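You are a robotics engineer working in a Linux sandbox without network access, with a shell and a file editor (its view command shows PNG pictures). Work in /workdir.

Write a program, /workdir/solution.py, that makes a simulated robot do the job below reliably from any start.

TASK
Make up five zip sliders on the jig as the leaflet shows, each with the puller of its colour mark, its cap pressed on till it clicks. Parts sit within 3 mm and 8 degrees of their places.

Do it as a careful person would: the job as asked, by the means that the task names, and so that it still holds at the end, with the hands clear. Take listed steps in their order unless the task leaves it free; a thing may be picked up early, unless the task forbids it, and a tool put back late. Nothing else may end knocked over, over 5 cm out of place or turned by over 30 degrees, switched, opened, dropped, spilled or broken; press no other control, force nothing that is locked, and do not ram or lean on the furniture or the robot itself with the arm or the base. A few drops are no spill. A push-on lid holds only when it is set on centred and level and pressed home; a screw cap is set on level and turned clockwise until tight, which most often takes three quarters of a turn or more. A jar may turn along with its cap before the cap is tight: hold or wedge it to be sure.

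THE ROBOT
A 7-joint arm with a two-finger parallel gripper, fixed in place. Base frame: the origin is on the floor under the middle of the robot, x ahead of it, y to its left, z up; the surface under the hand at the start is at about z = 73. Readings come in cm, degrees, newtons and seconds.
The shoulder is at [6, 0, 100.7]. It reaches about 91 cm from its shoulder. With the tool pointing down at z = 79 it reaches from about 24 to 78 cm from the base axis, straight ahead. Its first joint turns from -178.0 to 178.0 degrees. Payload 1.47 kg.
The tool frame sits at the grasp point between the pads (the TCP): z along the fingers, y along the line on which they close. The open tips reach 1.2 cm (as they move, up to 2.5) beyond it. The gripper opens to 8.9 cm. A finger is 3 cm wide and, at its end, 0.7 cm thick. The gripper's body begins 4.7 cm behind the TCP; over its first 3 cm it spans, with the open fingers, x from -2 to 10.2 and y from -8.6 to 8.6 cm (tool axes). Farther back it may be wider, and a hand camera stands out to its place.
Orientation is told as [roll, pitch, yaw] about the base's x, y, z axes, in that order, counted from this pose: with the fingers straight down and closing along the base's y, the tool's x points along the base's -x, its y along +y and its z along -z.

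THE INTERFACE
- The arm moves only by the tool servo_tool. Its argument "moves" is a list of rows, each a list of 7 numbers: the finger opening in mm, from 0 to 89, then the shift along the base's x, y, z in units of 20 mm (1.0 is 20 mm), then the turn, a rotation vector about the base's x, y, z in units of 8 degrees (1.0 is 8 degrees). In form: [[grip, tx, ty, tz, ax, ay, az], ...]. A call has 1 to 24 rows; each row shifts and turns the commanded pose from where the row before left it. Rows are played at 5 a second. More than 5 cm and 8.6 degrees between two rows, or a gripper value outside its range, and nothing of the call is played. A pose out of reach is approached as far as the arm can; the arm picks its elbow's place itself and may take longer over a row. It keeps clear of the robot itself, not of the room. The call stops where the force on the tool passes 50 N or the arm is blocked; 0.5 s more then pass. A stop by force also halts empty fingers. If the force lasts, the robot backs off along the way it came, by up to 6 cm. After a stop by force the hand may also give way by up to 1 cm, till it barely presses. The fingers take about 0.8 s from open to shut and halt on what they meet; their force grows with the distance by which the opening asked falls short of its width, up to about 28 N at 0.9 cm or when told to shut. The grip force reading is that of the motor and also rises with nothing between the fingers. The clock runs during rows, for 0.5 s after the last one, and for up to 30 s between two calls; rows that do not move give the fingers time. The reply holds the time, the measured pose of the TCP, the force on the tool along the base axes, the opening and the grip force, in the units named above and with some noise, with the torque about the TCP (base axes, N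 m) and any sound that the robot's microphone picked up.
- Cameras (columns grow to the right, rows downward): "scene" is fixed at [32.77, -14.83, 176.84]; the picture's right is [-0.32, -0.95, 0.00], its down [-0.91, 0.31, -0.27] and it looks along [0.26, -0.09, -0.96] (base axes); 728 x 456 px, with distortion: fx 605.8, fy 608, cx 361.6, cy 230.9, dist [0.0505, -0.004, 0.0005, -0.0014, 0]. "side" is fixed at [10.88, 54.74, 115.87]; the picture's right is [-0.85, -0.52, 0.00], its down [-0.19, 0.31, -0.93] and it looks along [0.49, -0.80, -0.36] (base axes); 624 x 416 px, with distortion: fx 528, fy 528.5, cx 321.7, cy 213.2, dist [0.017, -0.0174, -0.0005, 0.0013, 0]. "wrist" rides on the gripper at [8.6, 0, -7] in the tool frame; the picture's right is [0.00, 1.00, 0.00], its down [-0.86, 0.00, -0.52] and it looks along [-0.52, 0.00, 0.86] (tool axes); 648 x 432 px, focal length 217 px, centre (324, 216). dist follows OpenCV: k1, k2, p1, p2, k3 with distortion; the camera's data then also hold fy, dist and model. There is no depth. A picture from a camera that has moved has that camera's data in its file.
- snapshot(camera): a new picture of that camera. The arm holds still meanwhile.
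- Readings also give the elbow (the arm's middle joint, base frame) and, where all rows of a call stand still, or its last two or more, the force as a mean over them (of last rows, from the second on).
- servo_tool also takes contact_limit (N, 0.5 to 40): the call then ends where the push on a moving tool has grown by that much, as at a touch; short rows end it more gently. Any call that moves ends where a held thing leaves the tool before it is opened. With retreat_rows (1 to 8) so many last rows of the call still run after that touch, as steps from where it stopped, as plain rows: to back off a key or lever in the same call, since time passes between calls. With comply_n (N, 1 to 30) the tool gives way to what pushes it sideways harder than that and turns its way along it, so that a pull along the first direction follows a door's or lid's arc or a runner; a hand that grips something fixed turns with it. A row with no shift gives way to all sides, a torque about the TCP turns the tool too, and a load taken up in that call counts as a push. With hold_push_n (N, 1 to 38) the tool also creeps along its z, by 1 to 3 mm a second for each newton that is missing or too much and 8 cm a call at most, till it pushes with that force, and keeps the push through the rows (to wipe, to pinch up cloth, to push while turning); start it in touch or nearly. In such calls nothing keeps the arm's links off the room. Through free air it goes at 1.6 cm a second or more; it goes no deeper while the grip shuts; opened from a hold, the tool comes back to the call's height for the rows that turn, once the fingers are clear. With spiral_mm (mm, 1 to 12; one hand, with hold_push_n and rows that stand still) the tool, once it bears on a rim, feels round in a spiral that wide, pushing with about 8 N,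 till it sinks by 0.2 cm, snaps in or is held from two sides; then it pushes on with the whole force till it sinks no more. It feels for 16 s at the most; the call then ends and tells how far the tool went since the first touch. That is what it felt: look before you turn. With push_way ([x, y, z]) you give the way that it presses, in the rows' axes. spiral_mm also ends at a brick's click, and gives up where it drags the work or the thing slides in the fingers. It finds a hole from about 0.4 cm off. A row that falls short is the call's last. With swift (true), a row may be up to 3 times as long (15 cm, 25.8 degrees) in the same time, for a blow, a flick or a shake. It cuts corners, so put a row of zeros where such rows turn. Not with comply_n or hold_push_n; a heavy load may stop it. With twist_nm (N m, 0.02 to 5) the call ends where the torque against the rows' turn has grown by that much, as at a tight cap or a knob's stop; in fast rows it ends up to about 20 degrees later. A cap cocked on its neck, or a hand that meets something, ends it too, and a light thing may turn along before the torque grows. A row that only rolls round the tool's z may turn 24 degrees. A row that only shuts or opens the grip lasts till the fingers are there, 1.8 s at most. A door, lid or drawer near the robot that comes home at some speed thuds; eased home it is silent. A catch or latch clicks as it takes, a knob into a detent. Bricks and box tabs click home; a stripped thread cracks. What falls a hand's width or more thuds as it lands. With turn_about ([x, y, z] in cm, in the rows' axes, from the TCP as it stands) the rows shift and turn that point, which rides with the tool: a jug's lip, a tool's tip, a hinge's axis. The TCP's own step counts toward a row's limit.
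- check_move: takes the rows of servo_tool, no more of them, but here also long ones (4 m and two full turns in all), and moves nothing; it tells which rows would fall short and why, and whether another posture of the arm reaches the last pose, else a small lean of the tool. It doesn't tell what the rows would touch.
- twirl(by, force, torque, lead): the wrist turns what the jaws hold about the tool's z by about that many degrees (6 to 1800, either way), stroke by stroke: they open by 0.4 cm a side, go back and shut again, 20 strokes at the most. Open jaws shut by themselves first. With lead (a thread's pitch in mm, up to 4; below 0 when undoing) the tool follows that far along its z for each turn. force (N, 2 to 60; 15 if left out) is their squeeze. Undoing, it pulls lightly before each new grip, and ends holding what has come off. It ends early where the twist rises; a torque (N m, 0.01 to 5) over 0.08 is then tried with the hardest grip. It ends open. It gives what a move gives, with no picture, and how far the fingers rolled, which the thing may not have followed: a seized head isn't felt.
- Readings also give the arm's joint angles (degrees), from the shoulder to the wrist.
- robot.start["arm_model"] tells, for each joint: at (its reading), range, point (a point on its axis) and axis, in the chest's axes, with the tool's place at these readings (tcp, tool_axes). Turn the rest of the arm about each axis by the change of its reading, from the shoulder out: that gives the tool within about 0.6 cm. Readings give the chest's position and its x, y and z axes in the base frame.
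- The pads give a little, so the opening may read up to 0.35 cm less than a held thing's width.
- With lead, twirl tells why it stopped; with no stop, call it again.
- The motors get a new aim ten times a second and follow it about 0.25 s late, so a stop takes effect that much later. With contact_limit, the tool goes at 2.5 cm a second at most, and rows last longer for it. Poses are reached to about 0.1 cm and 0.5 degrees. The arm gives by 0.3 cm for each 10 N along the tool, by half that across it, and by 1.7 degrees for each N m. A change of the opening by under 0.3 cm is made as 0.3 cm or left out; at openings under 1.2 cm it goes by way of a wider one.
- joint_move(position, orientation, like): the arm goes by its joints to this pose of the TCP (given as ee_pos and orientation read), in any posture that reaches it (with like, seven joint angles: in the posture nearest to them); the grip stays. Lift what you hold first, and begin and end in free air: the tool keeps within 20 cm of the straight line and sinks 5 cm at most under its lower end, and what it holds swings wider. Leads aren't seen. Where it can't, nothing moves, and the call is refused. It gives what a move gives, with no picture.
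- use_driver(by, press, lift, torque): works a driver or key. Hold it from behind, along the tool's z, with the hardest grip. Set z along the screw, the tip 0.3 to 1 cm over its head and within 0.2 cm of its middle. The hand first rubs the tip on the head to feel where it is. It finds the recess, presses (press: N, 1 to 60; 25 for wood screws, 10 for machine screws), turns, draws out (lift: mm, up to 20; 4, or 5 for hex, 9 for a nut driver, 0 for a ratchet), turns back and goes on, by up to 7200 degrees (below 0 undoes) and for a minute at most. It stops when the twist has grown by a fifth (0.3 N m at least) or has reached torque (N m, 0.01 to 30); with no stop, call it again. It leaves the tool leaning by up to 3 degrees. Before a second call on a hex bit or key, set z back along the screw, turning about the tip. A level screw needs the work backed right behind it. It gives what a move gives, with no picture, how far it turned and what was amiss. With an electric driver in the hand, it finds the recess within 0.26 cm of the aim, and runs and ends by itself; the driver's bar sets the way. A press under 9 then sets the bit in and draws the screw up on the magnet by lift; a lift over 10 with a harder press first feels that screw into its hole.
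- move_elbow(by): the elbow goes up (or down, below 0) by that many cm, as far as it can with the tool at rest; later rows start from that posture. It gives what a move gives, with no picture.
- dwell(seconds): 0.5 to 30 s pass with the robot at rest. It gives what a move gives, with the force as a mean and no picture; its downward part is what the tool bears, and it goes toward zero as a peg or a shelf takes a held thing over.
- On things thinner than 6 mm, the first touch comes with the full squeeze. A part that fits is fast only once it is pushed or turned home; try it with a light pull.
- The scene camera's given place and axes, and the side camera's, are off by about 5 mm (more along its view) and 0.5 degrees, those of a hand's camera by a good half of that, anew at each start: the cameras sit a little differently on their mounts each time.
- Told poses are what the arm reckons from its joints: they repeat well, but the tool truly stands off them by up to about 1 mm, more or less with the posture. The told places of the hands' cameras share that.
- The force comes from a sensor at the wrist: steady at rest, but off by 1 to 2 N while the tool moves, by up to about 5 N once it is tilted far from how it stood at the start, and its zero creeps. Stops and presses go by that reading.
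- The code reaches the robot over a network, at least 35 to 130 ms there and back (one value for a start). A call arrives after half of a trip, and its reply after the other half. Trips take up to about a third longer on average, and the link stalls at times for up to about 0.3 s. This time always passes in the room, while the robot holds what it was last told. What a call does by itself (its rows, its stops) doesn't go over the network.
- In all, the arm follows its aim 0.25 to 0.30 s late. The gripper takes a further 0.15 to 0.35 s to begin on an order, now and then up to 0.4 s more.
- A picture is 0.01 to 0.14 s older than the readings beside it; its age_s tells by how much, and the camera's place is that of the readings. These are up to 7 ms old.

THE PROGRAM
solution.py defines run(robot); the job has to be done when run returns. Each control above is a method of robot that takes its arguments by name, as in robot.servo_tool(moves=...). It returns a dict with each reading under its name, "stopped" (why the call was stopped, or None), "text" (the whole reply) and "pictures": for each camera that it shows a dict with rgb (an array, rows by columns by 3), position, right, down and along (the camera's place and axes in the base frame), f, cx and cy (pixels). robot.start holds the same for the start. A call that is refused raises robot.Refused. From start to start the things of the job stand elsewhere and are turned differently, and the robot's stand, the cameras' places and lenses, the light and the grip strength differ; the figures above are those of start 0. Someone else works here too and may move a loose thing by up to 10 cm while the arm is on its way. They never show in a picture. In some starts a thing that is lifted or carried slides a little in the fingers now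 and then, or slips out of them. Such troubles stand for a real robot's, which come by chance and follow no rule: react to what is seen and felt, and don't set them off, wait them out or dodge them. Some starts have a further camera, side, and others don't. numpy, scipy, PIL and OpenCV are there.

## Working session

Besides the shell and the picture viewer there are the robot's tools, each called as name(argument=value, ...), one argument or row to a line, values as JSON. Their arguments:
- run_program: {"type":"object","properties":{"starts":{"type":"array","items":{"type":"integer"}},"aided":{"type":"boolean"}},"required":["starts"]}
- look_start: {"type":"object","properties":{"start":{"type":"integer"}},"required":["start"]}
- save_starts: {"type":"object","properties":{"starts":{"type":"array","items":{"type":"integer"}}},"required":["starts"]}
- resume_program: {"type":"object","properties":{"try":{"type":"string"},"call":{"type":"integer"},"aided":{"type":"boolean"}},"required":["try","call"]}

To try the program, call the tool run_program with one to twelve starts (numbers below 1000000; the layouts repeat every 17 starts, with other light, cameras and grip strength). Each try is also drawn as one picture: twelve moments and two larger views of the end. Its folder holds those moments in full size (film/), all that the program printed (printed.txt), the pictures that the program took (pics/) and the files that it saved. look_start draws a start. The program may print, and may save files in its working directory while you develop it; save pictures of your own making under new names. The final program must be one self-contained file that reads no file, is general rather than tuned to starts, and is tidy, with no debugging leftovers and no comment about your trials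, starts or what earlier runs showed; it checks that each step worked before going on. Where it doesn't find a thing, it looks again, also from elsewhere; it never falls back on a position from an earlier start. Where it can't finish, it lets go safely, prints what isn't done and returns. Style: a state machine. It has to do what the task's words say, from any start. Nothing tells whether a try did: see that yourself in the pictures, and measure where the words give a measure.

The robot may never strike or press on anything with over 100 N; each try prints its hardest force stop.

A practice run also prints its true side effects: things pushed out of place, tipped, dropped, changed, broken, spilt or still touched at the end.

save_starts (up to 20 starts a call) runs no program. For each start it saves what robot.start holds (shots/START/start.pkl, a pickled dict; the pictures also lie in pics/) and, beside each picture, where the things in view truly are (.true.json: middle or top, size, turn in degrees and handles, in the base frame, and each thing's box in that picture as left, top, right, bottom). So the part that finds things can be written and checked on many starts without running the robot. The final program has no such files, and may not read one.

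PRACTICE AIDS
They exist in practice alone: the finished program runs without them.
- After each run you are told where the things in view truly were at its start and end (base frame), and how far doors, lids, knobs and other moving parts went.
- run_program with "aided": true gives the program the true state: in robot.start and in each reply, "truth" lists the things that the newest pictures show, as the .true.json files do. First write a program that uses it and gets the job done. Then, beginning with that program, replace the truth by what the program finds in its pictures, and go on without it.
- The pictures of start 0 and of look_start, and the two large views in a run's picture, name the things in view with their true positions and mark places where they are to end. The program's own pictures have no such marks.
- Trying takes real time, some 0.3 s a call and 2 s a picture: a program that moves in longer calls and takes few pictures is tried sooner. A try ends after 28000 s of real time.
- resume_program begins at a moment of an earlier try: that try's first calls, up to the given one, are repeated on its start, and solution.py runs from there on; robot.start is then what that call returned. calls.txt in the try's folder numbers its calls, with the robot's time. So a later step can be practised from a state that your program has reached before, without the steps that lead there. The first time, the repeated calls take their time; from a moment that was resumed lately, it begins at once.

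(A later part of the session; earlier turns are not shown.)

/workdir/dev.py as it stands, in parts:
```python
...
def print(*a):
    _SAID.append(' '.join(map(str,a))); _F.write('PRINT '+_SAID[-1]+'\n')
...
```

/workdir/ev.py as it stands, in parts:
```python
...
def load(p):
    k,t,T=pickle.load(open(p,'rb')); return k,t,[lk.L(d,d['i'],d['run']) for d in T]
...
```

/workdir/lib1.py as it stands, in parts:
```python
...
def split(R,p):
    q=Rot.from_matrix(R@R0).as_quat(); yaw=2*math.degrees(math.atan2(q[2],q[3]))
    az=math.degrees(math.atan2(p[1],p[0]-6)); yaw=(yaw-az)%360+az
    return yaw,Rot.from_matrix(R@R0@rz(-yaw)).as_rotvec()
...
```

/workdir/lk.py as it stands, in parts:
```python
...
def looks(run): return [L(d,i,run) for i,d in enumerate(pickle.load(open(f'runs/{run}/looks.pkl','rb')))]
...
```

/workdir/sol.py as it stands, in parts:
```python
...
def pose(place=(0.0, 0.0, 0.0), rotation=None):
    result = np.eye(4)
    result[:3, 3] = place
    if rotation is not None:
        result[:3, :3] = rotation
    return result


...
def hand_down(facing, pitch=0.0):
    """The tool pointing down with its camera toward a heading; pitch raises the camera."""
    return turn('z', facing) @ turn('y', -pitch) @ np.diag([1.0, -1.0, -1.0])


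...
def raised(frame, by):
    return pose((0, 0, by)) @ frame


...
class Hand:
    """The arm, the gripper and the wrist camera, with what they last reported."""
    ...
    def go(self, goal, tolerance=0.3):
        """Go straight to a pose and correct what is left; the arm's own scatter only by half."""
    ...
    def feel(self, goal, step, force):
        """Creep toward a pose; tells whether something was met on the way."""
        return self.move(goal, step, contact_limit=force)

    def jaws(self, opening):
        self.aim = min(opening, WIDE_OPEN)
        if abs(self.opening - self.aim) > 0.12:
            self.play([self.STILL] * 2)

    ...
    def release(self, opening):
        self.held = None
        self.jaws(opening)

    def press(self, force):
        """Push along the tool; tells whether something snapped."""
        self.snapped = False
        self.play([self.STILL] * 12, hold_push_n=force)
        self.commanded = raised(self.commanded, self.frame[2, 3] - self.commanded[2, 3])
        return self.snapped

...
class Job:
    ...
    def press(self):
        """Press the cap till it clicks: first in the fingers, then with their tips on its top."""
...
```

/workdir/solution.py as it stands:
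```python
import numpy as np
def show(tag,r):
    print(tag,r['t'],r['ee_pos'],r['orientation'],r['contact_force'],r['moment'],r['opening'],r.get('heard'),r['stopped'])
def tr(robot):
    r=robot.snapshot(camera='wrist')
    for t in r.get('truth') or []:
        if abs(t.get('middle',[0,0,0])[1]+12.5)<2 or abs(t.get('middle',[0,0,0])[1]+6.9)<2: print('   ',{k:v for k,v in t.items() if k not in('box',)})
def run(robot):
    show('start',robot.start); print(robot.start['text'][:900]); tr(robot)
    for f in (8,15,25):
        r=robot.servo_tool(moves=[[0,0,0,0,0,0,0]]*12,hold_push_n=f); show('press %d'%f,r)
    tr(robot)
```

```bash
cd /workdir && cat runs/022_start111/printed.txt | tail -5; for f in runs/020_start*/log.txt runs/018_start*/log.txt; do grep -A3 -B2 "^PRESS" $f | cut -c1-150 | head -14; echo; done | head -90
```

```text
chest axes: [[1.0, 0.0, 0.0], [0.0, 1.0, 0.0], [0.0, 0.0, 1.0]]
stopped in row 9: the force on the tool changed by as much as was asked; the commanded pose now lies on the row's line, as far along as the tool got
press 8 792.2 [59.33, -12.61, 79.04] [-0.1, -0.2, 179.5] [-1.4, 1.2, 8.2] [0.02, 0.12, 0.04] 0.99 None None
press 15 795.2 [59.37, -12.61, 79.03] [-0.1, -0.3, 179.4] [-4.4, 1.9, 13.8] [0.07, 0.27, 0.02] 0.99 None None
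press 25 798.2 [59.39, -12.62, 78.91] [-0.1, -0.3, 179.4] [-3.2, 2.3, 14.5] [0.02, 0.22, 0.01] 0.99 None None
   t 1179.8 p [59.11, -1.31, 79.42] o [0.0, -0.1, -179.2] F [-0.1, 0.1, 0.4] op 1.00 28.3   J [9, 26, -11, 114, 7, 41, -7] 
   t 1182.2 p [59.12, -1.33, 78.97] o [0.0, -0.1, -179.2] F [0.1, -0.2, 0.9] op 1.00 28.1  stopped in row 9: the force on the tool changed by as much 
PRESS t=1182 n=0 part=('cap', [56.89, 7.85, 74.45], 3)
   t 1185.2 p [59.3, -1.31, 78.77] o [0.0, 0.1, -179.2] F [-8.8, 0.4, 24.5] op 1.00 28.1 snap  J [8, 27, -10, 113, 7, 40, -7] 
   t 1187.2 p [59.36, -1.37, 78.71] o [0.0, 0.1, -179.2] F [-0.1, -0.3, 0.8] op 2.20 0.0   J [8, 27, -10, 113, 7, 40, -7] 
CHECK t=1187 n=0 part=('cap', [56.89, 7.85, 74.45], 3)
--
   t 1272.9 p [59.28, -6.92, 79.46] o [0.1, 0.1, 179.7] F [-0.2, 0.3, 0.5] op 1.00 28.2   J [7, 27, -16, 112, 10, 42, -14] 
   t 1275.6 p [59.3, -6.95, 79.01] o [0.1, 0.1, 179.7] F [-0.1, 0.4, 0.8] op 1.00 28.1  stopped in row 11: the force on the tool changed by as much as
PRESS t=1276 n=1 part=('cap', [64.99, 8.1, 74.45], 3)
   t 1278.6 p [59.46, -6.96, 78.78] o [0.0, 0.3, 179.7] F [-9.1, 1.8, 24.2] op 1.00 27.2 snap  J [7, 28, -15, 112, 11, 41, -15] 
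   t 1281.1 p [59.47, -6.95, 78.8] o [0.1, 0.1, 179.7] F [0.1, 0.4, 0.5] op 2.20 0.1   J [7, 28, -15, 112, 11, 41, -14] 
CHECK t=1281 n=1 part=('cap', [64.99, 8.1, 74.45], 3)
--

   t 1203.3 p [59.06, -1.19, 79.43] o [0.0, 0.0, 179.5] F [-0.2, 0.5, 0.3] op 1.01 25.2   J [6, 25, -8, 114, 5, 41, -4] 
   t 1205.2 p [59.09, -1.19, 79.15] o [0.0, 0.0, 179.5] F [-0.2, 0.4, 0.5] op 1.01 24.6  stopped in row 7: the force on the tool changed by as much as
PRESS t=1205 n=0 part=('cap', [63.03, 8.01, 74.41], 2)
   t 1208.3 p [59.3, -1.21, 78.76] o [0.0, 0.3, 179.6] F [-9.7, 0.6, 24.9] op 1.01 24.8 snap  J [6, 27, -8, 114, 6, 40, -5] 
   t 1210.3 p [59.38, -1.21, 78.72] o [0.0, 0.3, 179.6] F [-0.3, 0.5, 0.2] op 2.20 0.1   J [6, 27, -8, 114, 6, 40, -5] 
CHECK t=1210 n=0 part=('cap', [63.03, 8.01, 74.41], 2)
--
   t 1254.0 p [59.12, -6.8, 79.45] o [0.1, 0.1, 179.4] F [-0.2, 0.5, 0.2] op 1.01 24.7   J [0, 26, -8, 113, 5, 41, -10] 
   t 1257.0 p [59.11, -6.81, 78.95] o [0.1, 0.1, 179.4] F [0.0, 0.1, 0.6] op 1.01 25.1  stopped in row 11: the force on the tool changed by as much as
PRESS t=1257 n=1 part=('cap', [56.94, 8.98, 74.41], 1)
   t 1260.0 p [59.31, -6.84, 78.76] o [0.1, 0.3, 179.5] F [-8.9, 1.6, 24.4] op 1.01 24.7 snap  J [0, 27, -8, 113, 5, 40, -10] 
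   t 1262.0 p [59.33, -6.87, 78.68] o [0.1, 0.3, 179.5] F [-0.3, 0.1, 0.3] op 2.20 0.1   J [0, 27, -8, 113, 5, 40, -10] 
CHECK t=1262 n=1 part=('cap', [56.94, 8.98, 74.41], 1)
--

   t 1267.7 p [64.05, 8.64, 79.4] o [-0.4, -0.1, 179.2] F [-0.3, 0.7, -0.1] op 1.00 27.7   J [12, 34, -5, 99, 4, 47, 6] 
   t 1270.3 p [64.07, 8.63, 78.93] o [-0.4, -0.1, 179.2] F [-0.1, 0.8, 0.7] op 1.00 28.4  stopped in row 10: the force on the tool changed by as much 
PRESS t=1270 n=0 part=('cap', [62.08, 17.91, 74.38], 8)
   t 1273.3 p [64.29, 8.67, 78.74] o [-0.5, 0.2, 179.4] F [-10.2, -0.4, 25.5] op 1.00 28.2 snap  J [12, 36, -5, 98, 4, 46, 6] 
   t 1275.2 p [64.34, 8.69, 78.7] o [-0.5, 0.1, 179.4] F [-0.1, 0.9, 0.0] op 2.18 0.1   J [12, 36, -5, 98, 4, 46, 6] 
CHECK t=1275 n=0 part=('cap', [62.08, 17.91, 74.38], 8)
--
   t 1325.8 p [64.17, 3.14, 79.45] o [-0.2, 0.1, 178.6] F [-0.3, 0.9, -0.2] op 1.00 28.1   J [9, 34, -7, 100, 5, 46, 1] 
   t 1328.0 p [64.17, 3.1, 79.02] o [-0.1, 0.2, 178.6] F [-0.1, 0.8, 0.3] op 1.00 27.6  stopped in row 8: the force on the tool changed by as much as 
PRESS t=1328 n=1 part=('cap', [52.44, 11.99, 74.38], 2)
   t 1331.0 p [64.32, 3.11, 78.73] o [0.1, 0.0, 178.6] F [-12.8, -0.1, 25.8] op 1.00 28.2 snap  J [9, 35, -7, 100, 5, 46, 1] 
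   t 1333.3 p [64.32, 3.11, 78.75] o [0.2, -0.1, 178.6] F [-0.1, 0.8, -0.2] op 2.18 0.0   J [9, 35, -7, 100, 5, 46, 1] 
CHECK t=1333 n=1 part=('cap', [52.44, 11.99, 74.38], 2)
--

   t 1477.0 p [58.95, -11.32, 79.34] o [-0.3, -0.1, 178.7] F [0.4, -0.7, 0.0] op 0.99 24.0   J [3, 28, -16, 111, 12, 43, -19] 
   t 1479.6 p [59.0, -11.37, 78.92] o [-0.3, -0.2, 178.7] F [0.4, -0.3, 0.0] op 0.99 24.1  stopped in row 10: the force on the tool changed by as much
PRESS t=1480 n=0 part=('cap', [56.89, 6.02, 74.38], 5)
   t 1482.6 p [59.22, -11.35, 78.73] o [0.1, -0.1, 178.6] F [-10.3, 2.3, 25.8] op 0.99 23.9 snap  J [3, 29, -16, 110, 12, 42, -19] 
   t 1484.8 p [59.21, -11.35, 78.74] o [0.0, -0.1, 178.6] F [0.3, -0.6, -0.2] op 2.21 0.1   J [3, 29, -16, 110, 12, 42, -18] 
CHECK t=1485 n=0 part=('cap', [56.89, 6.02, 74.38], 5)
--
   t 1554.5 p [59.11, -16.91, 79.43] o [0.2, 0.2, 179.9] F [0.0, -0.4, 0.0] op 0.99 23.7   J [-7, 30, -11, 107, 8, 43, -23] 
   t 1557.2 p [59.08, -16.93, 78.91] o [0.2, 0.1, 179.9] F [0.2, -0.5, 0.6] op 0.99 23.9  stopped in row 11: the force on the tool changed by as much 
PRESS t=1557 n=1 part=('cap', [69.6, 0.14, 74.38], 1)
   t 1560.2 p [59.22, -16.94, 78.75] o [0.2, 0.2, 179.8] F [-11.0, 3.8, 24.7] op 0.99 23.8 snap  J [-8, 31, -11, 107, 8, 43, -23] 
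   t 1562.7 p [59.21, -16.94, 78.76] o [0.2, 0.1, 179.9] F [0.1, -0.3, -0.1] op 2.21 0.1   J [-8, 31, -11, 107, 8, 43, -23] 
CHECK t=1563 n=1 part=('cap', [69.6, 0.14, 74.38], 1)
--

   t 860.8 p [59.18, -1.19, 79.44] o [0.0, 0.0, 179.5] F [0.3, -0.6, 0.3] op 0.99 20.5   J [8, 26, -10, 114, 6, 41, -5] 
   t 863.6 p [59.2, -1.16, 78.98] o [0.0, 0.0, 179.5] F [0.4, -0.3, 1.1] op 0.99 20.9  stopped in row 11: the force on the tool changed by as much as 
PRESS t=864 n=0 part=('cap', [72.56, -1.18, 74.46], 1)
   t 866.6 p [59.33, -1.2, 78.86] o [0.0, 0.1, 179.7] F [-9.9, -0.3, 24.7] op 0.99 21.0 snap  J [8, 27, -10, 113, 7, 40, -6] 
   t 868.6 p [59.37, -1.21, 78.77] o [0.0, 0.1, 179.7] F [0.3, -0.5, 0.4] op 2.20 0.0   J [8, 27, -10, 113, 7, 40, -6] 
CHECK t=869 n=0 part=('cap', [72.56, -1.18, 74.46], 1)
--
   t 913.8 p [59.24, -6.79, 79.49] o [0.0, -0.1, 179.7] F [0.2, -0.6, 0.4] op 0.99 21.4   J [1, 26, -9, 112, 6, 42, -11] 
   t 916.3 p [59.22, -6.78, 79.02] o [0.0, -0.1, 179.7] F [0.6, -0.4, 0.8] op 0.99 21.1  stopped in row 10: the force on the tool changed by as much a
PRESS t=916 n=1 part=('cap', [68.08, 6.35, 74.46], 1)
   t 919.3 p [59.39, -6.87, 78.87] o [0.0, 0.1, 179.8] F [-10.7, 1.1, 24.9] op 0.99 21.1 snap  J [1, 27, -9, 112, 6, 41, -11] 
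   t 921.7 p [59.37, -6.87, 78.88] o [0.0, 0.1, 179.9] F [0.3, -0.7, 0.5] op 2.20 0.1   J [1, 27, -9, 112, 6, 41, -11] 
CHECK t=922 n=1 part=('cap', [68.08, 6.35, 74.46], 1)
--

   t 976.4 p [59.22, -1.31, 79.36] o [-0.1, -0.2, 178.7] F [-0.1, -0.9, -0.5] op 1.00 27.9   J [-1, 26, -1, 113, 0, 41, 0] 
   t 979.1 p [59.22, -1.3, 78.91] o [-0.1, -0.2, 178.7] F [-0.3, -0.6, 0.2] op 1.00 27.5  stopped in row 11: the force on the tool changed by as much 
PRESS t=979 n=0 part=('cap', [57.08, 8.08, 74.34], 7)
   t 982.1 p [59.38, -1.32, 78.72] o [-0.1, -0.1, 178.7] F [-10.5, -0.6, 24.8] op 1.00 28.1 snap  J [-1, 27, -1, 113, 0, 40, 0] 
   t 984.0 p [59.38, -1.31, 78.65] o [-0.1, -0.2, 178.7] F [-0.2, -0.5, -0.2] op 2.20 0.1   J [-1, 27, -1, 113, 1, 40, -1] 
CHECK t=984 n=0 part=('cap', [57.08, 8.08, 74.34], 7)
--
   t 1068.5 p [59.07, -6.96, 79.36] o [-0.1, -0.3, -179.9] F [-0.6, -0.1, -0.4] op 1.00 27.5   J [-1, 26, -7, 112, 5, 42, -11] 
   t 1070.5 p [59.12, -6.94, 79.09] o [-0.1, -0.3, -179.9] F [-0.6, -0.3, -0.3] op 1.00 28.2  stopped in row 7: the force on the tool changed by as mu
PRESS t=1070 n=1 part=('cap', [64.09, 8.62, 74.34], 2)
   t 1073.5 p [59.35, -6.94, 78.9] o [-0.1, -0.1, -179.9] F [-8.8, 0.9, 24.7] op 1.00 28.0   J [-1, 27, -7, 112, 5, 41, -11] 
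   t 1075.6 p [59.39, -6.95, 78.87] o [-0.1, -0.3, -179.9] F [-0.7, -0.2, -0.2] op 2.20 0.1   J [-1, 27, -7, 112, 5, 41, -11] 
   t 1076.6 p [59.37, -6.95, 79.36] o [-0.1, -0.3, -179.9] F [-0.5, -0.4, -0.3] op 2.20 0.1   J [-1, 27, -7, 112, 5, 42, -11] 
--
```

```bash
cd /workdir && python - <<'EOF'
import glob,re
n=0
for f in sorted(glob.glob('runs/*/log.txt')):
    L=open(f).read().split('\n')
    for i,l in enumerate(L):
        if l.startswith('PRESS'):
            j=i+1; blk=[]
            while j<len(L) and (L[j].startswith(' ')): blk.append(L[j]); j+=1
            n+=1
            first=blk[0]
            if 'snap' not in first and 'click' not in first:
                print(f,l[:20],len(blk)); print(L[i-1][:130]); 
                for b in blk[:14]: print(b[:140])
print(n)
EOF
```

```text
runs/011_start0/log.txt PRESS t=732 n=2 part 9
   t 732.3 p [59.17, -22.3, 79.09] o [-0.1, -0.4, 179.4] F [0.2, 0.3, 0.1] op 1.01 27.9  stopped in row 8: the force on the tool c
   t 735.4 p [59.43, -22.46, 78.9] o [0.1, -0.2, 179.4] F [-6.7, 3.5, 23.2] op 1.01 27.9  
   t 737.3 p [59.46, -22.46, 78.86] o [0.1, -0.2, 179.4] F [0.2, 0.7, 0.1] op 2.20 0.0  
   t 738.4 p [59.45, -22.46, 79.25] o [0.1, -0.2, 179.4] F [0.1, 0.6, 0.1] op 2.20 0.1  
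   t 739.4 p [59.47, -22.42, 80.94] o [0.1, -0.2, 179.4] F [0.2, 0.6, 0.0] op 2.20 0.0  
   t 740.5 p [59.15, -22.33, 80.71] o [0.1, -0.2, 179.9] F [0.2, 0.7, 0.1] op 0.00 22.0  
   t 741.5 p [59.15, -22.32, 80.39] o [0.1, -0.2, 179.9] F [0.2, 0.5, 0.3] op 0.00 22.0  
   t 744.5 p [59.17, -22.36, 79.52] o [0.1, -0.2, 179.9] F [0.3, 0.4, 1.1] op 0.00 22.0  stopped in row 12: the force on the tool changed by
  touch_down 0.03
   t 747.6 p [59.21, -22.42, 79.36] o [0.2, -0.2, 179.9] F [-12.9, 6.2, 28.6] op 0.00 22.2 snap 
runs/011_start5/log.txt PRESS t=599 n=2 part 9
   t 599.4 p [59.02, -12.68, 79.04] o [0.0, -0.1, 179.9] F [0.1, -0.2, 1.3] op 1.00 27.7  stopped in row 8: the force on the tool 
   t 602.3 p [59.26, -12.65, 78.92] o [0.0, 0.1, 180.0] F [-8.3, 2.5, 24.6] op 1.00 27.6  
   t 604.3 p [59.3, -12.66, 78.87] o [0.0, -0.1, 180.0] F [-0.2, 0.4, 0.7] op 2.20 0.0  
   t 605.2 p [59.32, -12.66, 79.52] o [0.0, -0.1, 180.0] F [-0.3, 0.1, 0.5] op 2.20 0.0  
   t 606.2 p [59.31, -12.69, 80.85] o [0.0, -0.1, 180.0] F [-0.1, 0.0, 0.7] op 2.20 0.0  
   t 607.2 p [59.0, -12.62, 80.68] o [0.0, -0.1, 180.0] F [-0.2, -0.1, 0.7] op 0.00 21.7  
   t 608.2 p [58.99, -12.64, 80.33] o [0.0, -0.1, 180.0] F [-0.3, -0.1, 0.8] op 0.00 21.9  
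   t 611.1 p [59.05, -12.66, 79.55] o [0.0, -0.1, 180.0] F [-0.3, -0.3, 1.3] op 0.00 22.2  stopped in row 12: the force on the tool changed 
  touch_down 0.05
   t 614.2 p [59.12, -12.68, 79.4] o [0.0, 0.0, 179.7] F [-12.4, 2.5, 27.2] op 0.00 22.2 snap 
runs/012_start12/log.txt PRESS t=622 n=0 part 9
   t 621.9 p [64.18, -1.12, 79.08] o [0.0, 0.0, -179.6] F [-0.3, -0.6, 1.0] op 0.99 25.3  stopped in row 9: the force on the tool 
   t 624.9 p [64.37, -1.16, 78.95] o [0.0, 0.0, -179.7] F [-9.2, -0.3, 24.4] op 0.99 25.1  
   t 627.4 p [64.38, -1.16, 78.96] o [0.0, 0.0, -179.6] F [-0.1, -0.4, 0.7] op 2.20 0.0  
   t 628.4 p [64.36, -1.13, 79.39] o [0.0, 0.0, -179.6] F [0.1, -0.8, 0.9] op 2.20 0.1  
   t 629.4 p [64.43, -1.25, 80.95] o [0.0, 0.0, -179.6] F [-0.2, -0.4, 0.6] op 2.20 0.0  
   t 630.4 p [64.13, -1.13, 80.74] o [0.0, 0.0, 179.9] F [-0.1, -0.6, 0.6] op 0.00 19.9  
   t 631.4 p [64.12, -1.15, 80.45] o [0.0, 0.0, 179.9] F [0.0, -0.4, 0.7] op 0.00 19.4  
   t 634.3 p [64.15, -1.13, 79.57] o [0.0, 0.0, 179.9] F [-0.2, -0.9, 2.2] op 0.00 18.8  stopped in row 12: the force on the tool changed by
  touch_down 0.04
   t 637.2 p [64.22, -1.14, 79.4] o [-0.1, 0.0, 179.9] F [-12.5, 0.6, 27.5] op 0.00 18.8 snap 
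runs/012_start14/log.txt PRESS t=552 n=0 part 9
   t 551.7 p [59.04, -1.37, 79.0] o [-0.2, 0.2, 179.1] F [0.0, -0.3, 0.1] op 0.99 28.0  stopped in row 9: the force on the tool ch
   t 554.8 p [59.18, -1.37, 78.92] o [-0.5, 0.3, 179.1] F [-8.2, 1.5, 23.9] op 0.99 27.8  
   t 557.0 p [59.18, -1.37, 78.89] o [-0.5, 0.3, 179.1] F [0.1, -0.5, 0.3] op 2.20 0.2  
   t 558.0 p [59.16, -1.33, 79.58] o [-0.5, 0.3, 179.1] F [0.2, -0.2, -0.4] op 2.20 0.0  
   t 559.1 p [59.2, -1.44, 80.84] o [-0.5, 0.5, 179.0] F [0.0, -0.3, -0.2] op 2.20 0.0  
   t 560.7 p [59.03, -1.49, 80.72] o [-0.3, 0.0, 179.5] F [0.3, -0.1, 0.0] op 0.00 22.3  
   t 561.8 p [59.01, -1.42, 80.4] o [-0.3, 0.0, 179.5] F [0.3, -0.6, 0.2] op 0.00 21.2  
   t 564.8 p [59.05, -1.39, 79.56] o [-0.3, 0.0, 179.5] F [0.0, -0.7, 0.0] op 0.00 22.2  stopped in row 12: the force on the tool changed by
  touch_down 0.05
   t 567.8 p [59.11, -1.45, 79.38] o [-0.5, 0.2, 179.7] F [-11.9, 1.6, 27.3] op 0.00 21.5 snap 
runs/017_start5/log.txt PRESS t=691 n=3 part 9
   t 690.6 p [59.19, -18.09, 78.93] o [-0.2, -0.6, -179.4] F [-0.3, -0.1, 0.9] op 1.00 27.5  stopped in row 9: the force on the to
   t 693.6 p [59.45, -18.17, 78.53] o [0.0, 0.1, -179.3] F [-10.0, 3.3, 26.4] op 1.00 27.9   J [-13, 32, -6, 105, 5, 43, -23] 
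   t 696.4 p [59.42, -18.23, 78.63] o [0.0, 0.1, -179.3] F [-0.3, 0.1, 0.6] op 2.20 0.1   J [-13, 32, -6, 106, 5, 43, -23] 
   t 697.4 p [59.38, -18.24, 79.04] o [0.0, 0.1, -179.3] F [-0.5, 0.4, 0.4] op 2.24 0.0   J [-13, 31, -6, 106, 5, 44, -23] 
   t 698.4 p [59.45, -18.27, 80.63] o [0.0, 0.1, -179.3] F [-0.2, 0.0, 0.2] op 2.24 0.0   J [-13, 29, -7, 105, 4, 46, -23] 
   t 699.3 p [59.02, -18.12, 80.71] o [0.0, 0.1, -179.8] F [0.2, -0.2, 0.6] op 0.00 21.1   J [-13, 29, -7, 106, 4, 45, -22] 
   t 700.3 p [59.07, -18.12, 80.37] o [0.0, 0.1, -179.8] F [-0.2, 0.1, 0.5] op 0.00 20.7   J [-13, 29, -7, 106, 5, 45, -22] 
   t 703.3 p [59.08, -18.15, 79.54] o [0.0, 0.1, -179.8] F [-0.1, 0.2, 1.0] op 0.00 20.8  stopped in row 12: the force on the tool changed b
  touch_down 0.06
   t 706.2 p [59.17, -18.16, 79.39] o [0.1, 0.2, -179.9] F [-11.6, 3.9, 26.7] op 0.00 22.1 snap  J [-13, 30, -7, 106, 5, 44, -22] 
runs/018_start10/log.txt PRESS t=731 n=1 part 9
   t 730.8 p [59.07, 3.05, 79.11] o [0.2, -0.5, 179.4] F [0.7, -0.4, 0.3] op 0.99 27.6  stopped in row 9: the force on the tool ch
   t 733.8 p [59.28, 3.09, 78.91] o [0.1, -0.3, 179.4] F [-7.0, -0.6, 25.0] op 0.99 27.5   J [3, 27, 0, 113, 0, 41, 4] 
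   t 736.5 p [59.29, 3.1, 78.92] o [0.2, -0.5, 179.4] F [0.8, -0.7, 0.1] op 2.20 0.0   J [3, 26, 0, 113, 0, 41, 4] 
   t 737.5 p [59.26, 3.12, 79.48] o [0.2, -0.5, 179.4] F [0.7, -0.5, 0.0] op 2.20 0.2   J [3, 26, 0, 113, 0, 42, 4] 
   t 738.6 p [59.33, 3.0, 80.94] o [0.2, -0.5, 179.4] F [0.8, -0.6, 0.0] op 2.20 0.1   J [3, 24, 0, 112, 0, 44, 4] 
   t 740.1 p [59.07, 3.02, 80.69] o [-0.2, -0.1, -179.6] F [0.6, -0.6, 0.2] op 0.00 22.0   J [3, 24, 0, 113, 0, 43, 3] 
   t 741.1 p [59.07, 3.02, 80.48] o [-0.2, -0.1, -179.6] F [0.6, -0.4, 0.3] op 0.00 21.5   J [3, 24, 0, 114, 0, 42, 3] 
   t 744.1 p [59.12, 3.0, 79.55] o [-0.2, -0.1, -179.6] F [1.1, -0.4, 1.2] op 0.00 22.0  stopped in row 12: the force on the tool changed by
  touch_down 0.03
   t 747.1 p [59.14, 3.0, 79.38] o [-0.3, 0.0, -179.6] F [-10.7, -1.3, 27.3] op 0.00 21.8 snap  J [3, 26, 0, 113, 0, 41, 3] 
runs/018_start23/log.txt PRESS t=1092 n=4 par 9
   t 1091.8 p [59.28, -23.66, 79.11] o [-0.1, 0.1, -179.3] F [-0.1, 0.6, 0.4] op 1.01 25.9  stopped in row 8: the force on the too
   t 1094.8 p [59.39, -23.7, 79.01] o [-0.2, 0.3, -179.3] F [-9.9, 6.0, 24.6] op 1.01 26.3   J [-4, 37, -23, 99, 19, 48, -37] 
   t 1096.8 p [59.41, -23.69, 78.99] o [-0.2, 0.2, -179.3] F [-0.2, 0.6, 0.2] op 2.21 0.0   J [-4, 37, -23, 99, 19, 48, -36] 
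   t 1097.8 p [59.39, -23.69, 79.44] o [-0.2, 0.2, -179.3] F [-0.3, 0.4, 0.2] op 2.21 0.1   J [-4, 36, -23, 99, 18, 48, -36] 
   t 1098.8 p [59.47, -23.7, 81.01] o [-0.2, 0.2, -179.3] F [-0.1, 0.3, 0.1] op 2.21 0.1   J [-4, 35, -23, 99, 18, 50, -36] 
   t 1099.8 p [59.3, -23.59, 80.78] o [0.1, -0.2, 180.0] F [-0.1, 0.3, 0.3] op 0.00 20.3   J [-4, 35, -24, 99, 17, 50, -35] 
   t 1100.8 p [59.29, -23.59, 80.45] o [0.0, -0.2, 179.9] F [0.3, 0.4, 0.2] op 0.00 20.1   J [-4, 35, -24, 99, 17, 50, -35] 
   t 1103.7 p [59.3, -23.64, 79.62] o [0.0, -0.2, 179.9] F [-0.5, 0.5, 0.7] op 0.00 19.8  stopped in row 12: the force on the tool changed b
  touch_down 0.03
   t 1106.7 p [59.37, -23.65, 79.46] o [0.0, -0.1, 179.8] F [-11.8, 7.5, 28.5] op 0.00 20.0 snap  J [-4, 36, -23, 99, 18, 48, -35] 
runs/020_start39/log.txt PRESS t=1070 n=1 par 10
   t 1070.5 p [59.12, -6.94, 79.09] o [-0.1, -0.3, -179.9] F [-0.6, -0.3, -0.3] op 1.00 28.2  stopped in row 7: the force on the t
   t 1073.5 p [59.35, -6.94, 78.9] o [-0.1, -0.1, -179.9] F [-8.8, 0.9, 24.7] op 1.00 28.0   J [-1, 27, -7, 112, 5, 41, -11] 
   t 1075.6 p [59.39, -6.95, 78.87] o [-0.1, -0.3, -179.9] F [-0.7, -0.2, -0.2] op 2.20 0.1   J [-1, 27, -7, 112, 5, 41, -11] 
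   t 1076.6 p [59.37, -6.95, 79.36] o [-0.1, -0.3, -179.9] F [-0.5, -0.4, -0.3] op 2.20 0.1   J [-1, 27, -7, 112, 5, 42, -11] 
   t 1077.6 p [59.38, -6.99, 80.87] o [-0.1, -0.3, -179.9] F [-0.5, -0.1, -0.2] op 2.20 0.0   J [-1, 25, -7, 111, 5, 44, -11] 
   t 1079.1 p [59.16, -6.91, 80.67] o [-0.1, -0.3, -179.9] F [-0.5, -0.2, -0.2] op 0.00 22.5   J [-1, 25, -7, 112, 5, 44, -11] 
   t 1080.1 p [59.2, -6.88, 80.47] o [-0.1, -0.2, -179.9] F [0.0, -0.2, 0.5] op 0.00 21.8   J [-1, 25, -7, 112, 5, 43, -11] 
   t 1081.1 p [59.15, -6.88, 80.42] o [-0.1, -0.3, -179.9] F [-0.6, 0.2, -0.3] op 0.00 21.7   J [-1, 25, -7, 112, 5, 43, -11] 
   t 1084.0 p [59.12, -6.91, 79.52] o [-0.1, -0.2, -179.9] F [-0.1, -0.1, 0.9] op 0.00 22.4  stopped in row 12: the force on the tool change
  touch_down 0.05
   t 1087.0 p [59.16, -6.9, 79.38] o [-0.1, -0.4, -180.0] F [-14.3, 1.9, 28.3] op 0.00 22.0 snap  J [-1, 27, -7, 112, 5, 42, -11] 
184
```

```bash
cd /workdir && cat fin.py | head -30; python - <<'EOF'
import pickle,glob
L=pickle.load(open('runs/020_start39/looks.pkl','rb'))
for t in L[-1]['truth']: print(t)
EOF
```

```text
# true and measured final errors of each station, from the last CHECK of it
import pickle,glob,sys,re,numpy as np, sol as S
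np.set_printoptions(precision=2,suppress=True,linewidth=170)
E=[]
for r in sorted(sum((glob.glob('runs/'+p) for p in sys.argv[1:]),[])):
    D=pickle.load(open(r+'/looks.pkl','rb')); sit={}
    for l in open(r+'/log.txt'):
        if l.startswith('  SIT'): sit[int(l.split()[1])]=eval(l[l.index('{'):].replace('np.float64',''))
    jig=[t for d in D[::-1] for t in d['truth'] or [] if 'jig' in t['name']][:1]
    if not jig: continue
    J=S.pose(jig[0]['centre'],S.turn('z',jig[0]['yaw']+90))
    for n in range(5):
        d=[d for d in D if d['state']=='CHECK' and d['number']==n][-1:]
        if not d or len(sit[n])<3: continue
        row=[]
        for k,name in (('slider','zip slider'),('puller','puller'),('cap','slider cap')):
            want=S.carry(J,np.add(S.SEAT[k],(0,S.STATION_Y[n],0)))
            t=min((t for t in d[0]['truth'] if name in t['name']),key=lambda t:S.apart(t['centre'],want))
            row+=[*(np.array(t['centre'])-want)[:2],S.wrap(2*(t['yaw']+90))/2,*sit[n][k]]
        E.append(row)
        if max(np.hypot(row[6],row[7]),np.hypot(row[0],row[1]))>.19: print(r[5:],n,np.array(row))
E=np.array(E); print(len(E)); print('mean',E.mean(0)); print('std ',E.std(0)); print('max ',abs(E).max(0))
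print('puller true-measured',(E[:,6:9]-E[:,9:12]).mean(0),(E[:,6:9]-E[:,9:12]).std(0))
{'name': 'zip slider', 'centre': [59.1, -18.2, 75.6], 'size': [2.5, 3.2, 1.8], 'yaw': -90.0, 'tilt': 0, 'foot_top_z': [74.7, 76.5]}
{'name': 'red enamel puller', 'centre': [61.5, -1.3, 75.9], 'size': [1.6, 5.3, 0.4], 'yaw': -90.0, 'tilt': 0, 'foot_top_z': [75.7, 76.1]}
{'name': 'zip slider', 'centre': [59.1, -1.3, 75.6], 'size': [2.5, 3.2, 1.8], 'yaw': -90.0, 'tilt': 0, 'foot_top_z': [74.7, 76.5]}
{'name': 'yellow enamel puller', 'centre': [61.5, -7.1, 75.9], 'size': [1.6, 5.3, 0.4], 'yaw': -89.0, 'tilt': 0, 'foot_top_z': [75.7, 76.1]}
{'name': 'zip slider', 'centre': [59.1, -23.8, 75.6], 'size': [2.5, 3.2, 1.8], 'yaw': -90.0, 'tilt': 0, 'foot_top_z': [74.7, 76.5]}
{'name': 'green enamel puller', 'centre': [61.5, -12.5, 75.9], 'size': [1.6, 5.3, 0.4], 'yaw': -89.0, 'tilt': 0, 'foot_top_z': [75.7, 76.1]}
{'name': 'zip slider', 'centre': [59.1, -12.6, 75.6], 'size': [2.5, 3.2, 1.8], 'yaw': -89.0, 'tilt': 0, 'foot_top_z': [74.7, 76.5]}
{'name': 'blue enamel puller', 'centre': [61.5, -18.1, 75.9], 'size': [1.6, 5.3, 0.4], 'yaw': -89.0, 'tilt': 0, 'foot_top_z': [75.7, 76.1]}
{'name': 'zip slider', 'centre': [59.1, -7.0, 75.6], 'size': [2.5, 3.2, 1.8], 'yaw': -90.0, 'tilt': 0, 'foot_top_z': [74.7, 76.5]}
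{'name': 'orange enamel puller', 'centre': [61.5, -23.7, 75.9], 'size': [1.6, 5.3, 0.4], 'yaw': -90.0, 'tilt': 0, 'foot_top_z': [75.7, 76.1]}
{'name': 'slider cap', 'centre': [59.2, -7.0, 76.6], 'size': [1.0, 2.4, 0.9], 'yaw': 90.0, 'tilt': 0, 'foot_top_z': [76.1, 77.0]}
{'name': 'slider cap', 'centre': [59.2, -12.6, 76.6], 'size': [1.0, 2.4, 0.9], 'yaw': -90.0, 'tilt': 0, 'foot_top_z': [76.1, 77.0]}
{'name': 'slider cap', 'centre': [59.2, -23.8, 76.6], 'size': [1.0, 2.4, 0.9], 'yaw': -89.0, 'tilt': 0, 'foot_top_z': [76.1, 77.0]}
{'name': 'slider cap', 'centre': [59.2, -1.3, 76.6], 'size': [1.0, 2.4, 0.9], 'yaw': -91.0, 'tilt': 0, 'foot_top_z': [76.1, 77.0]}
{'name': 'slider cap', 'centre': [59.2, -18.2, 76.6], 'size': [1.0, 2.4, 0.9], 'yaw': -90.0, 'tilt': 0, 'foot_top_z': [76.1, 77.0]}
{'name': 'slider jig', 'centre': [59.4, -12.5, 74.8], 'size': [29.0, 13.0, 1.8], 'yaw': -90.0, 'tilt': 0, 'foot_top_z': [73.9, 75.7]}
```

```bash
cd /workdir && ls runs/021_start111/pics | wc -l; ls runs/021_start103/pics | tail -30 | tr '\n' ' '; awk '{d=$2-p; p=$2; printf "%s(%s %.1f) ", $1, substr($4,1,4), d} ' runs/021_start103/calls.txt | tail -c 2400; cat runs/021_start111/pics/585_wrist.json
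```

```text
240
519_wrist.json 519_wrist.png 530_wrist.json 530_wrist.png 565_wrist.json 565_wrist.png 568_wrist.json 568_wrist.png 570_wrist.json 570_wrist.png 572_wrist.json 572_wrist.png 585_wrist.json 585_wrist.png 587_wrist.json 587_wrist.png 589_wrist.json 589_wrist.png 599_wrist.json 599_wrist.png 615_wrist.json 615_wrist.png 617_wrist.json 617_wrist.png 619_wrist.json 619_wrist.png 621_wrist.json 621_wrist.png 623_wrist.json 623_wrist.png  1.4) 402(serv 1.0) 403(serv 1.0) 404(serv 1.0) 405(serv 1.0) 406(serv 1.8) 407(serv 1.0) 408(serv 1.0) 409(serv 2.5) 410(serv 3.0) 411(serv 2.3) 412(serv 1.0) 413(serv 1.0) 414(serv 1.8) 415(serv 1.0) 416(snap 0.0) 417(serv 1.7) 418(serv 1.0) 419(snap 0.1) 420(serv 2.0) 421(serv 2.8) 422(serv 1.0) 423(snap 0.0) 424(serv 1.7) 425(snap 0.1) 426(serv 6.4) 427(serv 2.8) 428(serv 1.6) 429(serv 1.0) 430(serv 3.4) 431(serv 3.7) 432(serv 1.4) 433(serv 1.0) 434(serv 2.4) 435(snap 0.0) 436(serv 2.5) 437(snap 0.0) 438(serv 1.6) 439(snap 0.1) 440(serv 2.7) 441(serv 3.0) 442(serv 1.3) 443(serv 1.0) 444(serv 1.1) 445(serv 1.9) 446(serv 1.0) 447(serv 1.1) 448(serv 3.0) 449(serv 1.6) 450(snap 0.1) 451(serv 1.4) 452(serv 1.6) 453(serv 1.0) 454(serv 1.0) 455(serv 1.0) 456(serv 1.0) 457(serv 1.0) 458(serv 2.8) 459(serv 3.0) 460(serv 2.2) 461(serv 1.0) 462(serv 1.0) 463(serv 1.8) 464(serv 1.0) 465(snap 0.1) 466(serv 2.4) 467(snap 0.1) 468(serv 2.6) 469(snap 0.1) 470(serv 2.4) 471(snap 0.0) 472(serv 2.0) 473(serv 3.0) 474(serv 1.6) 475(serv 1.0) 476(serv 1.0) 477(serv 2.6) 478(serv 1.0) 479(serv 3.1) 480(serv 1.6) 481(snap 0.1) 482(serv 1.4) 483(serv 1.6) 484(serv 1.0) 485(serv 1.0) 486(serv 1.0) 487(serv 1.0) 488(serv 1.0) 489(serv 1.0) 490(serv 1.9) 491(serv 1.0) 492(serv 1.0) 493(serv 1.0) 494(serv 1.0) 495(serv 2.2) 496(serv 3.0) 497(serv 2.3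) 498(serv 1.0) 499(serv 1.1) 500(serv 1.5) 501(serv 1.0) 502(serv 3.3) 503(serv 3.1) 504(serv 1.0) 505(serv 1.0) 506(serv 1.0) 507(serv 1.0) 508(serv 3.1) 509(serv 3.0) 510(serv 1.0) 511(serv 1.0) 512(serv 1.0) 513(serv 1.4) 514(serv 1.0) 515(snap 0.0) 516(serv 3.1) 517(serv 1.0) 518(snap 0.0) 519(serv 2.7) 520(snap 0.1) 521(serv 1.6) 522(snap 0.0) 523(serv 4.3) 524(serv 1.0) 525(serv 1.0) 526(serv 2.9) 527(serv 1.9) 528(serv 0.9) 529(serv 2.1) 530(serv 3.6) 531(serv 1.4) 532(serv 1.0) 533(serv 1.8) 534(snap 0.0) 535(serv 1.8) 536(snap 0.0) 537(serv 1.6) 538(snap 0.1) 539(serv 1.9) 540(serv 3.1) 541(serv 1.4) 542(serv 1.0) 543(serv 1.0) 544(serv 3.0) 545(serv 1.0) 546(serv 3.2) 547(serv 1.6) 548(snap 0.0) 549(serv 1.5) 550(serv 1.4) 551(serv 1.0) 552(serv 1.0) 553(serv 1.0) 554(serv 0.9) 555(serv 1.1) 556(serv 2.5) 557(serv 3.0) 558(serv 2.2) 559(serv 1.0) 560(serv 1.0) 561(serv 1.2) 562(serv 1.0) 563(snap 0.1) 564(serv 2.2) 565(snap 0.1) 566(serv 1.2) 567(snap 0.1) 568(serv 1.3) 569(snap 0.0) 570(serv 1.3) 571(snap 0.0) 572(serv 1.3) {"position": [64.16, -12.57, 84.34], "right": [-0.003, -1.0, 0.0007], "down": [-0.8522, 0.003, 0.5231], "along": [-0.5231, 0.001, -0.8523], "f": 216.7, "cx": 324.0, "cy": 216.0, "age_s": 0.13}
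```

```bash
cd /workdir && cat > diag.py <<'EOF'

# ======== diagnostics
def show(tag,r):
    print(tag,r['t'],r['ee_pos'],r['orientation'],r['contact_force'],r['moment'],r['opening'],r.get('heard'),(r['stopped'] or '')[:30])
def tr(robot,y):
    r=robot.snapshot(camera='wrist')
    for t in r.get('truth') or []:
        if abs(t['centre'][1]-y)<2 and abs(t['centre'][0]-robot.start['ee_pos'][0])<6: print('   ',t['name'][-8:],t['centre'],t['yaw'],t['tilt'],t['foot_top_z'])
class Spy:
    def __init__(s,robot): s.r=robot; s.start=robot.start; s.Refused=robot.Refused; s.quiet=False
    def servo_tool(s,**k):
        r=s.r.servo_tool(**k)
        if len(k)>1: show(str({a:b for a,b in k.items() if a!='moves'}),r)
        return r
    def snapshot(s,**k): return s.r.snapshot(**k)
EOF
cat sol.py diag.py > solution.py; cat >> solution.py <<'EOF'
def run(robot):
    robot=Spy(robot); show('start',robot.start); h=Hand(robot); y=h.frame[1,3]; tr(robot,y)
    h.aim=0
    p0=h.frame.copy()
    h.press(25); tr(robot,y); h.release(2.2); tr(robot,y)
    h.go(raised(h.frame,2.0)); tr(robot,y); h.jaws(0)
    top=pose((p0[0,3],p0[1,3],79.5),hand_down(0))
    for f in (28,34):
        h.go(raised(top,0.9),0.1); h.feel(raised(top,-.9),0.1,2.0); c=h.press(f); h.go(raised(h.frame,2.0)); tr(robot,y)
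        if c: break
EOF
```

```text
(no output)
```

resume_program(
  try="021_start111",
  call=542,
  aided=true,
)

```text
start 111: the program ran to its end; ended at 807 s after 15 calls; force stops 0; side effects: none; picture: runs/023_start111/film.png
truly, at the start (base frame, cm): zip slider middle [62.8, 26.2, 74.4], turned 69.0 degrees; red enamel puller middle [52.7, -38.9, 74.8], turned -87.0 degrees; zip slider middle [46.0, -4.0, 74.3], turned 10.0 degrees; yellow enamel puller middle [63.7, -33.5, 74.8], turned -91.0 degrees; zip slider middle [69.3, 12.4, 74.8], turned 162.0 degrees; green enamel puller middle [52.7, -44.9, 74.8], turned -88.0 degrees; zip slider middle [48.1, 10.0, 74.8], turned -36.0 degrees; blue enamel puller middle [52.7, -33.0, 74.8], turned -90.0 degrees; zip slider middle [49.6, 1.3, 74.8], turned 102.0 degrees; orange enamel puller middle [63.7, -40.4, 74.8], turned -88.0 degrees; slider cap middle [70.1, 2.4, 74.3], turned 64.0 degrees; slider cap middle [70.9, 22.8, 74.3], turned -34.0 degrees; slider cap middle [56.4, 24.4, 74.3], turned -73.0 degrees; slider cap middle [74.1, -17.0, 73.9], turned 124.0 degrees; slider cap middle [55.7, 18.4, 74.3], turned 158.0 degrees; slider jig middle [59.3, -12.5, 74.8], turned -90.0 degrees
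truly, at the end (base frame, cm): zip slider middle [59.1, -18.1, 75.6], turned -90.0 degrees; red enamel puller middle [61.6, -1.1, 75.9], turned -90.0 degrees; zip slider middle [59.1, -23.7, 75.6], turned -90.0 degrees; yellow enamel puller middle [61.5, -6.8, 75.9], turned -90.0 degrees; zip slider middle [59.1, -12.5, 75.6], turned -90.0 degrees; green enamel puller middle [61.5, -12.5, 75.9], turned -90.0 degrees; zip slider middle [59.1, -1.3, 75.6], turned -90.0 degrees; blue enamel puller middle [61.6, -18.1, 75.9], turned -90.0 degrees; zip slider middle [59.1, -6.9, 75.6], turned -90.0 degrees; orange enamel puller middle [61.5, -23.7, 75.9], turned -90.0 degrees; slider cap middle [59.2, -6.9, 76.6], turned 89.0 degrees; slider cap middle [70.9, 22.8, 74.3], turned -34.0 degrees; slider cap middle [56.4, 24.4, 74.3], turned -73.0 degrees; slider cap middle [59.2, -1.3, 76.6], turned -91.0 degrees; slider cap middle [59.2, -12.5, 76.6], turned 90.0 degrees; slider jig middle [59.4, -12.5, 74.8], turned -90.0 degrees
start 789.0 [59.19, -12.59, 79.05] [0.0, -0.4, 179.4] [0.0, 0.2, 0.8] [-0.01, 0.04, 0.03] 0.99 None stopped in row 9: the force on
    p slider [58.9, -12.6, 75.6] -85.0 0 [74.7, 76.5]
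    l puller [61.5, -12.5, 75.9] -90.0 0 [75.7, 76.1]
    ider cap [59.0, -12.6, 76.8] 89.0 0 [76.3, 77.2]
    ider jig [59.3, -12.5, 74.8] -90.0 0 [73.9, 75.7]
{'hold_push_n': 25} 792.2 [59.4, -12.61, 78.98] [-0.1, -0.1, 179.4] [-8.7, 2.8, 25.2] [0.06, 0.4, 0.02] 0.99 None 
    p slider [59.1, -12.6, 75.6] -88.0 0 [74.7, 76.4]
    l puller [61.5, -12.5, 75.9] -90.0 0 [75.7, 76.1]
    ider cap [59.2, -12.6, 76.7] 89.0 2 [76.3, 77.2]
    ider jig [59.4, -12.5, 74.8] -90.0 0 [73.9, 75.7]
    p slider [59.1, -12.5, 75.6] -90.0 0 [74.7, 76.5]
    l puller [61.5, -12.5, 75.9] -90.0 0 [75.7, 76.1]
    ider cap [59.2, -12.6, 76.7] 90.0 0 [76.2, 77.1]
    ider jig [59.4, -12.5, 74.8] -90.0 0 [73.9, 75.7]
    p slider [59.1, -12.5, 75.6] -90.0 0 [74.7, 76.5]
    l puller [61.5, -12.5, 75.9] -90.0 0 [75.7, 76.1]
    ider cap [59.2, -12.6, 76.7] 90.0 0 [76.2, 77.1]
    ider jig [59.4, -12.5, 74.8] -90.0 0 [73.9, 75.7]
{'contact_limit': 2.0} 801.9 [59.22, -12.6, 79.6] [-0.1, -0.1, -179.8] [0.2, 0.2, 0.7] [-0.03, 0.06, 0.0] 0.0 None stopped in row 12: the force o
{'hold_push_n': 28} 804.9 [59.31, -12.66, 79.42] [-0.1, -0.2, -179.9] [-13.2, 3.6, 28.1] [0.04, 0.49, 0.02] 0.0 snap 
    p slider [59.1, -12.5, 75.6] -90.0 0 [74.7, 76.5]
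    l puller [61.5, -12.5, 75.9] -90.0 0 [75.7, 76.1]
    ider cap [59.2, -12.5, 76.6] 90.0 0 [76.1, 77.0]
    ider jig [59.4, -12.5, 74.8] -90.0 0 [73.9, 75.7]
```

```bash
cd /workdir && cat sol.py diag.py > solution.py; cat >> solution.py <<'EOF'
def run(robot):
    robot=Spy(robot); show('start',robot.start); h=Hand(robot); y=h.frame[1,3]; tr(robot,y)
    h.aim=0
    p0=h.frame.copy()
    c=h.press(28); tr(robot,y); h.go(raised(h.frame,2.0)); tr(robot,y)
    for f in (34,38):
        if c: break
        h.go(raised(p0,0.9),0.1); h.feel(raised(p0,-.9),0.1,2.0); c=h.press(f); tr(robot,y); h.go(raised(h.frame,2.0)); tr(robot,y)
EOF
```

```text
(no output)
```

resume_program(
  try="021_start111",
  call=549,
  aided=true,
)

```text
start 111: the program ran to its end; ended at 826 s after 20 calls; force stops 0; side effects: none; picture: runs/024_start111/film.png
truly, at the start (base frame, cm): zip slider middle [62.8, 26.2, 74.4], turned 69.0 degrees; red enamel puller middle [52.7, -38.9, 74.8], turned -87.0 degrees; zip slider middle [46.0, -4.0, 74.3], turned 10.0 degrees; yellow enamel puller middle [63.7, -33.5, 74.8], turned -91.0 degrees; zip slider middle [69.3, 12.4, 74.8], turned 162.0 degrees; green enamel puller middle [52.7, -44.9, 74.8], turned -88.0 degrees; zip slider middle [48.1, 10.0, 74.8], turned -36.0 degrees; blue enamel puller middle [52.7, -33.0, 74.8], turned -90.0 degrees; zip slider middle [49.6, 1.3, 74.8], turned 102.0 degrees; orange enamel puller middle [63.7, -40.4, 74.8], turned -88.0 degrees; slider cap middle [70.1, 2.4, 74.3], turned 64.0 degrees; slider cap middle [70.9, 22.8, 74.3], turned -34.0 degrees; slider cap middle [56.4, 24.4, 74.3], turned -73.0 degrees; slider cap middle [74.1, -17.0, 73.9], turned 124.0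 degrees; slider cap middle [55.7, 18.4, 74.3], turned 158.0 degrees; slider jig middle [59.3, -12.5, 74.8], turned -90.0 degrees
truly, at the end (base frame, cm): zip slider middle [59.2, -18.1, 75.6], turned -90.0 degrees; red enamel puller middle [61.6, -1.2, 75.9], turned -90.0 degrees; zip slider middle [59.2, -23.7, 75.6], turned -90.0 degrees; yellow enamel puller middle [61.5, -6.8, 75.9], turned -90.0 degrees; zip slider middle [59.2, -12.6, 75.6], turned -90.0 degrees; green enamel puller middle [61.6, -12.6, 75.9], turned -90.0 degrees; zip slider middle [59.2, -1.3, 75.6], turned -90.0 degrees; blue enamel puller middle [61.7, -18.1, 75.9], turned -90.0 degrees; zip slider middle [59.2, -6.9, 75.6], turned -90.0 degrees; orange enamel puller middle [61.6, -23.8, 75.9], turned -90.0 degrees; slider cap middle [59.3, -6.9, 76.6], turned 89.0 degrees; slider cap middle [71.0, 22.8, 74.3], turned -34.0 degrees; slider cap middle [56.5, 24.4, 74.3], turned -73.0 degrees; slider cap middle [59.3, -1.3, 76.6], turned -91.0 degrees; slider cap middle [59.3, -12.6, 76.7], turned 90.0 degrees; slider jig middle [59.4, -12.5, 74.8], turned -90.0 degrees
start 801.7 [59.14, -12.57, 79.57] [-0.1, -0.2, 179.9] [0.1, 0.3, 0.2] [-0.05, 0.04, 0.0] 0.0 snap stopped in row 12: the force o
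    p slider [59.1, -12.5, 75.6] -90.0 0 [74.7, 76.5]
    l puller [61.5, -12.5, 75.9] -90.0 0 [75.7, 76.1]
    ider cap [59.2, -12.6, 76.7] 90.0 0 [76.2, 77.1]
    ider jig [59.4, -12.5, 74.8] -90.0 0 [73.9, 75.7]
{'hold_push_n': 28} 804.8 [59.21, -12.62, 79.55] [-0.1, -0.2, 179.9] [-13.8, 4.0, 28.0] [0.01, 0.45, -0.02] 0.0 None 
    p slider [59.1, -12.6, 75.6] -90.0 0 [74.7, 76.5]
    l puller [61.5, -12.5, 75.9] -90.0 0 [75.7, 76.1]
    ider cap [59.2, -12.6, 76.7] 90.0 1 [76.2, 77.1]
    ider jig [59.4, -12.5, 74.8] -90.0 0 [73.9, 75.7]
    p slider [59.1, -12.5, 75.6] -90.0 0 [74.7, 76.5]
    l puller [61.5, -12.5, 75.9] -90.0 0 [75.7, 76.1]
    ider cap [59.2, -12.6, 76.7] 90.0 0 [76.2, 77.1]
    ider jig [59.4, -12.5, 74.8] -90.0 0 [73.9, 75.7]
{'contact_limit': 2.0} 811.1 [59.18, -12.54, 79.59] [-0.1, -0.2, 179.9] [0.0, 0.5, 1.1] [-0.07, 0.04, 0.01] 0.0 None stopped in row 12: the force o
{'hold_push_n': 34} 814.1 [59.22, -12.59, 79.54] [0.0, -0.1, 179.9] [-15.5, 3.9, 34.2] [0.02, 0.51, -0.01] 0.0 None 
    p slider [59.1, -12.6, 75.6] -90.0 0 [74.7, 76.4]
    l puller [61.6, -12.5, 75.9] -90.0 0 [75.7, 76.1]
    ider cap [59.3, -12.6, 76.7] 90.0 0 [76.2, 77.1]
    ider jig [59.4, -12.5, 74.8] -90.0 0 [73.9, 75.7]
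    p slider [59.1, -12.5, 75.6] -90.0 0 [74.7, 76.5]
    l puller [61.6, -12.5, 75.9] -90.0 0 [75.7, 76.1]
    ider cap [59.2, -12.6, 76.7] 90.0 0 [76.2, 77.1]
    ider jig [59.4, -12.5, 74.8] -90.0 0 [73.9, 75.7]
{'contact_limit': 2.0} 820.6 [59.15, -12.54, 79.6] [0.2, -0.1, 179.9] [-0.1, 0.1, 0.8] [-0.02, 0.05, 0.0] 0.0 None stopped in row 13: the force o
{'hold_push_n': 38} 823.6 [59.23, -12.58, 79.53] [0.2, 0.0, 179.9] [-16.6, 5.1, 37.7] [0.07, 0.6, -0.01] 0.0 None 
    p slider [59.2, -12.6, 75.6] -90.0 0 [74.7, 76.4]
    l puller [61.6, -12.6, 75.9] -90.0 0 [75.7, 76.1]
    ider cap [59.3, -12.6, 76.7] 90.0 1 [76.2, 77.1]
    ider jig [59.4, -12.5, 74.8] -90.0 0 [73.9, 75.7]
    p slider [59.2, -12.6, 75.6] -90.0 0 [74.7, 76.5]
    l puller [61.6, -12.6, 75.9] -90.0 0 [75.7, 76.1]
    ider cap [59.3, -12.6, 76.7] 90.0 0 [76.2, 77.1]
    ider jig [59.4, -12.5, 74.8] -90.0 0 [73.9, 75.7]
```

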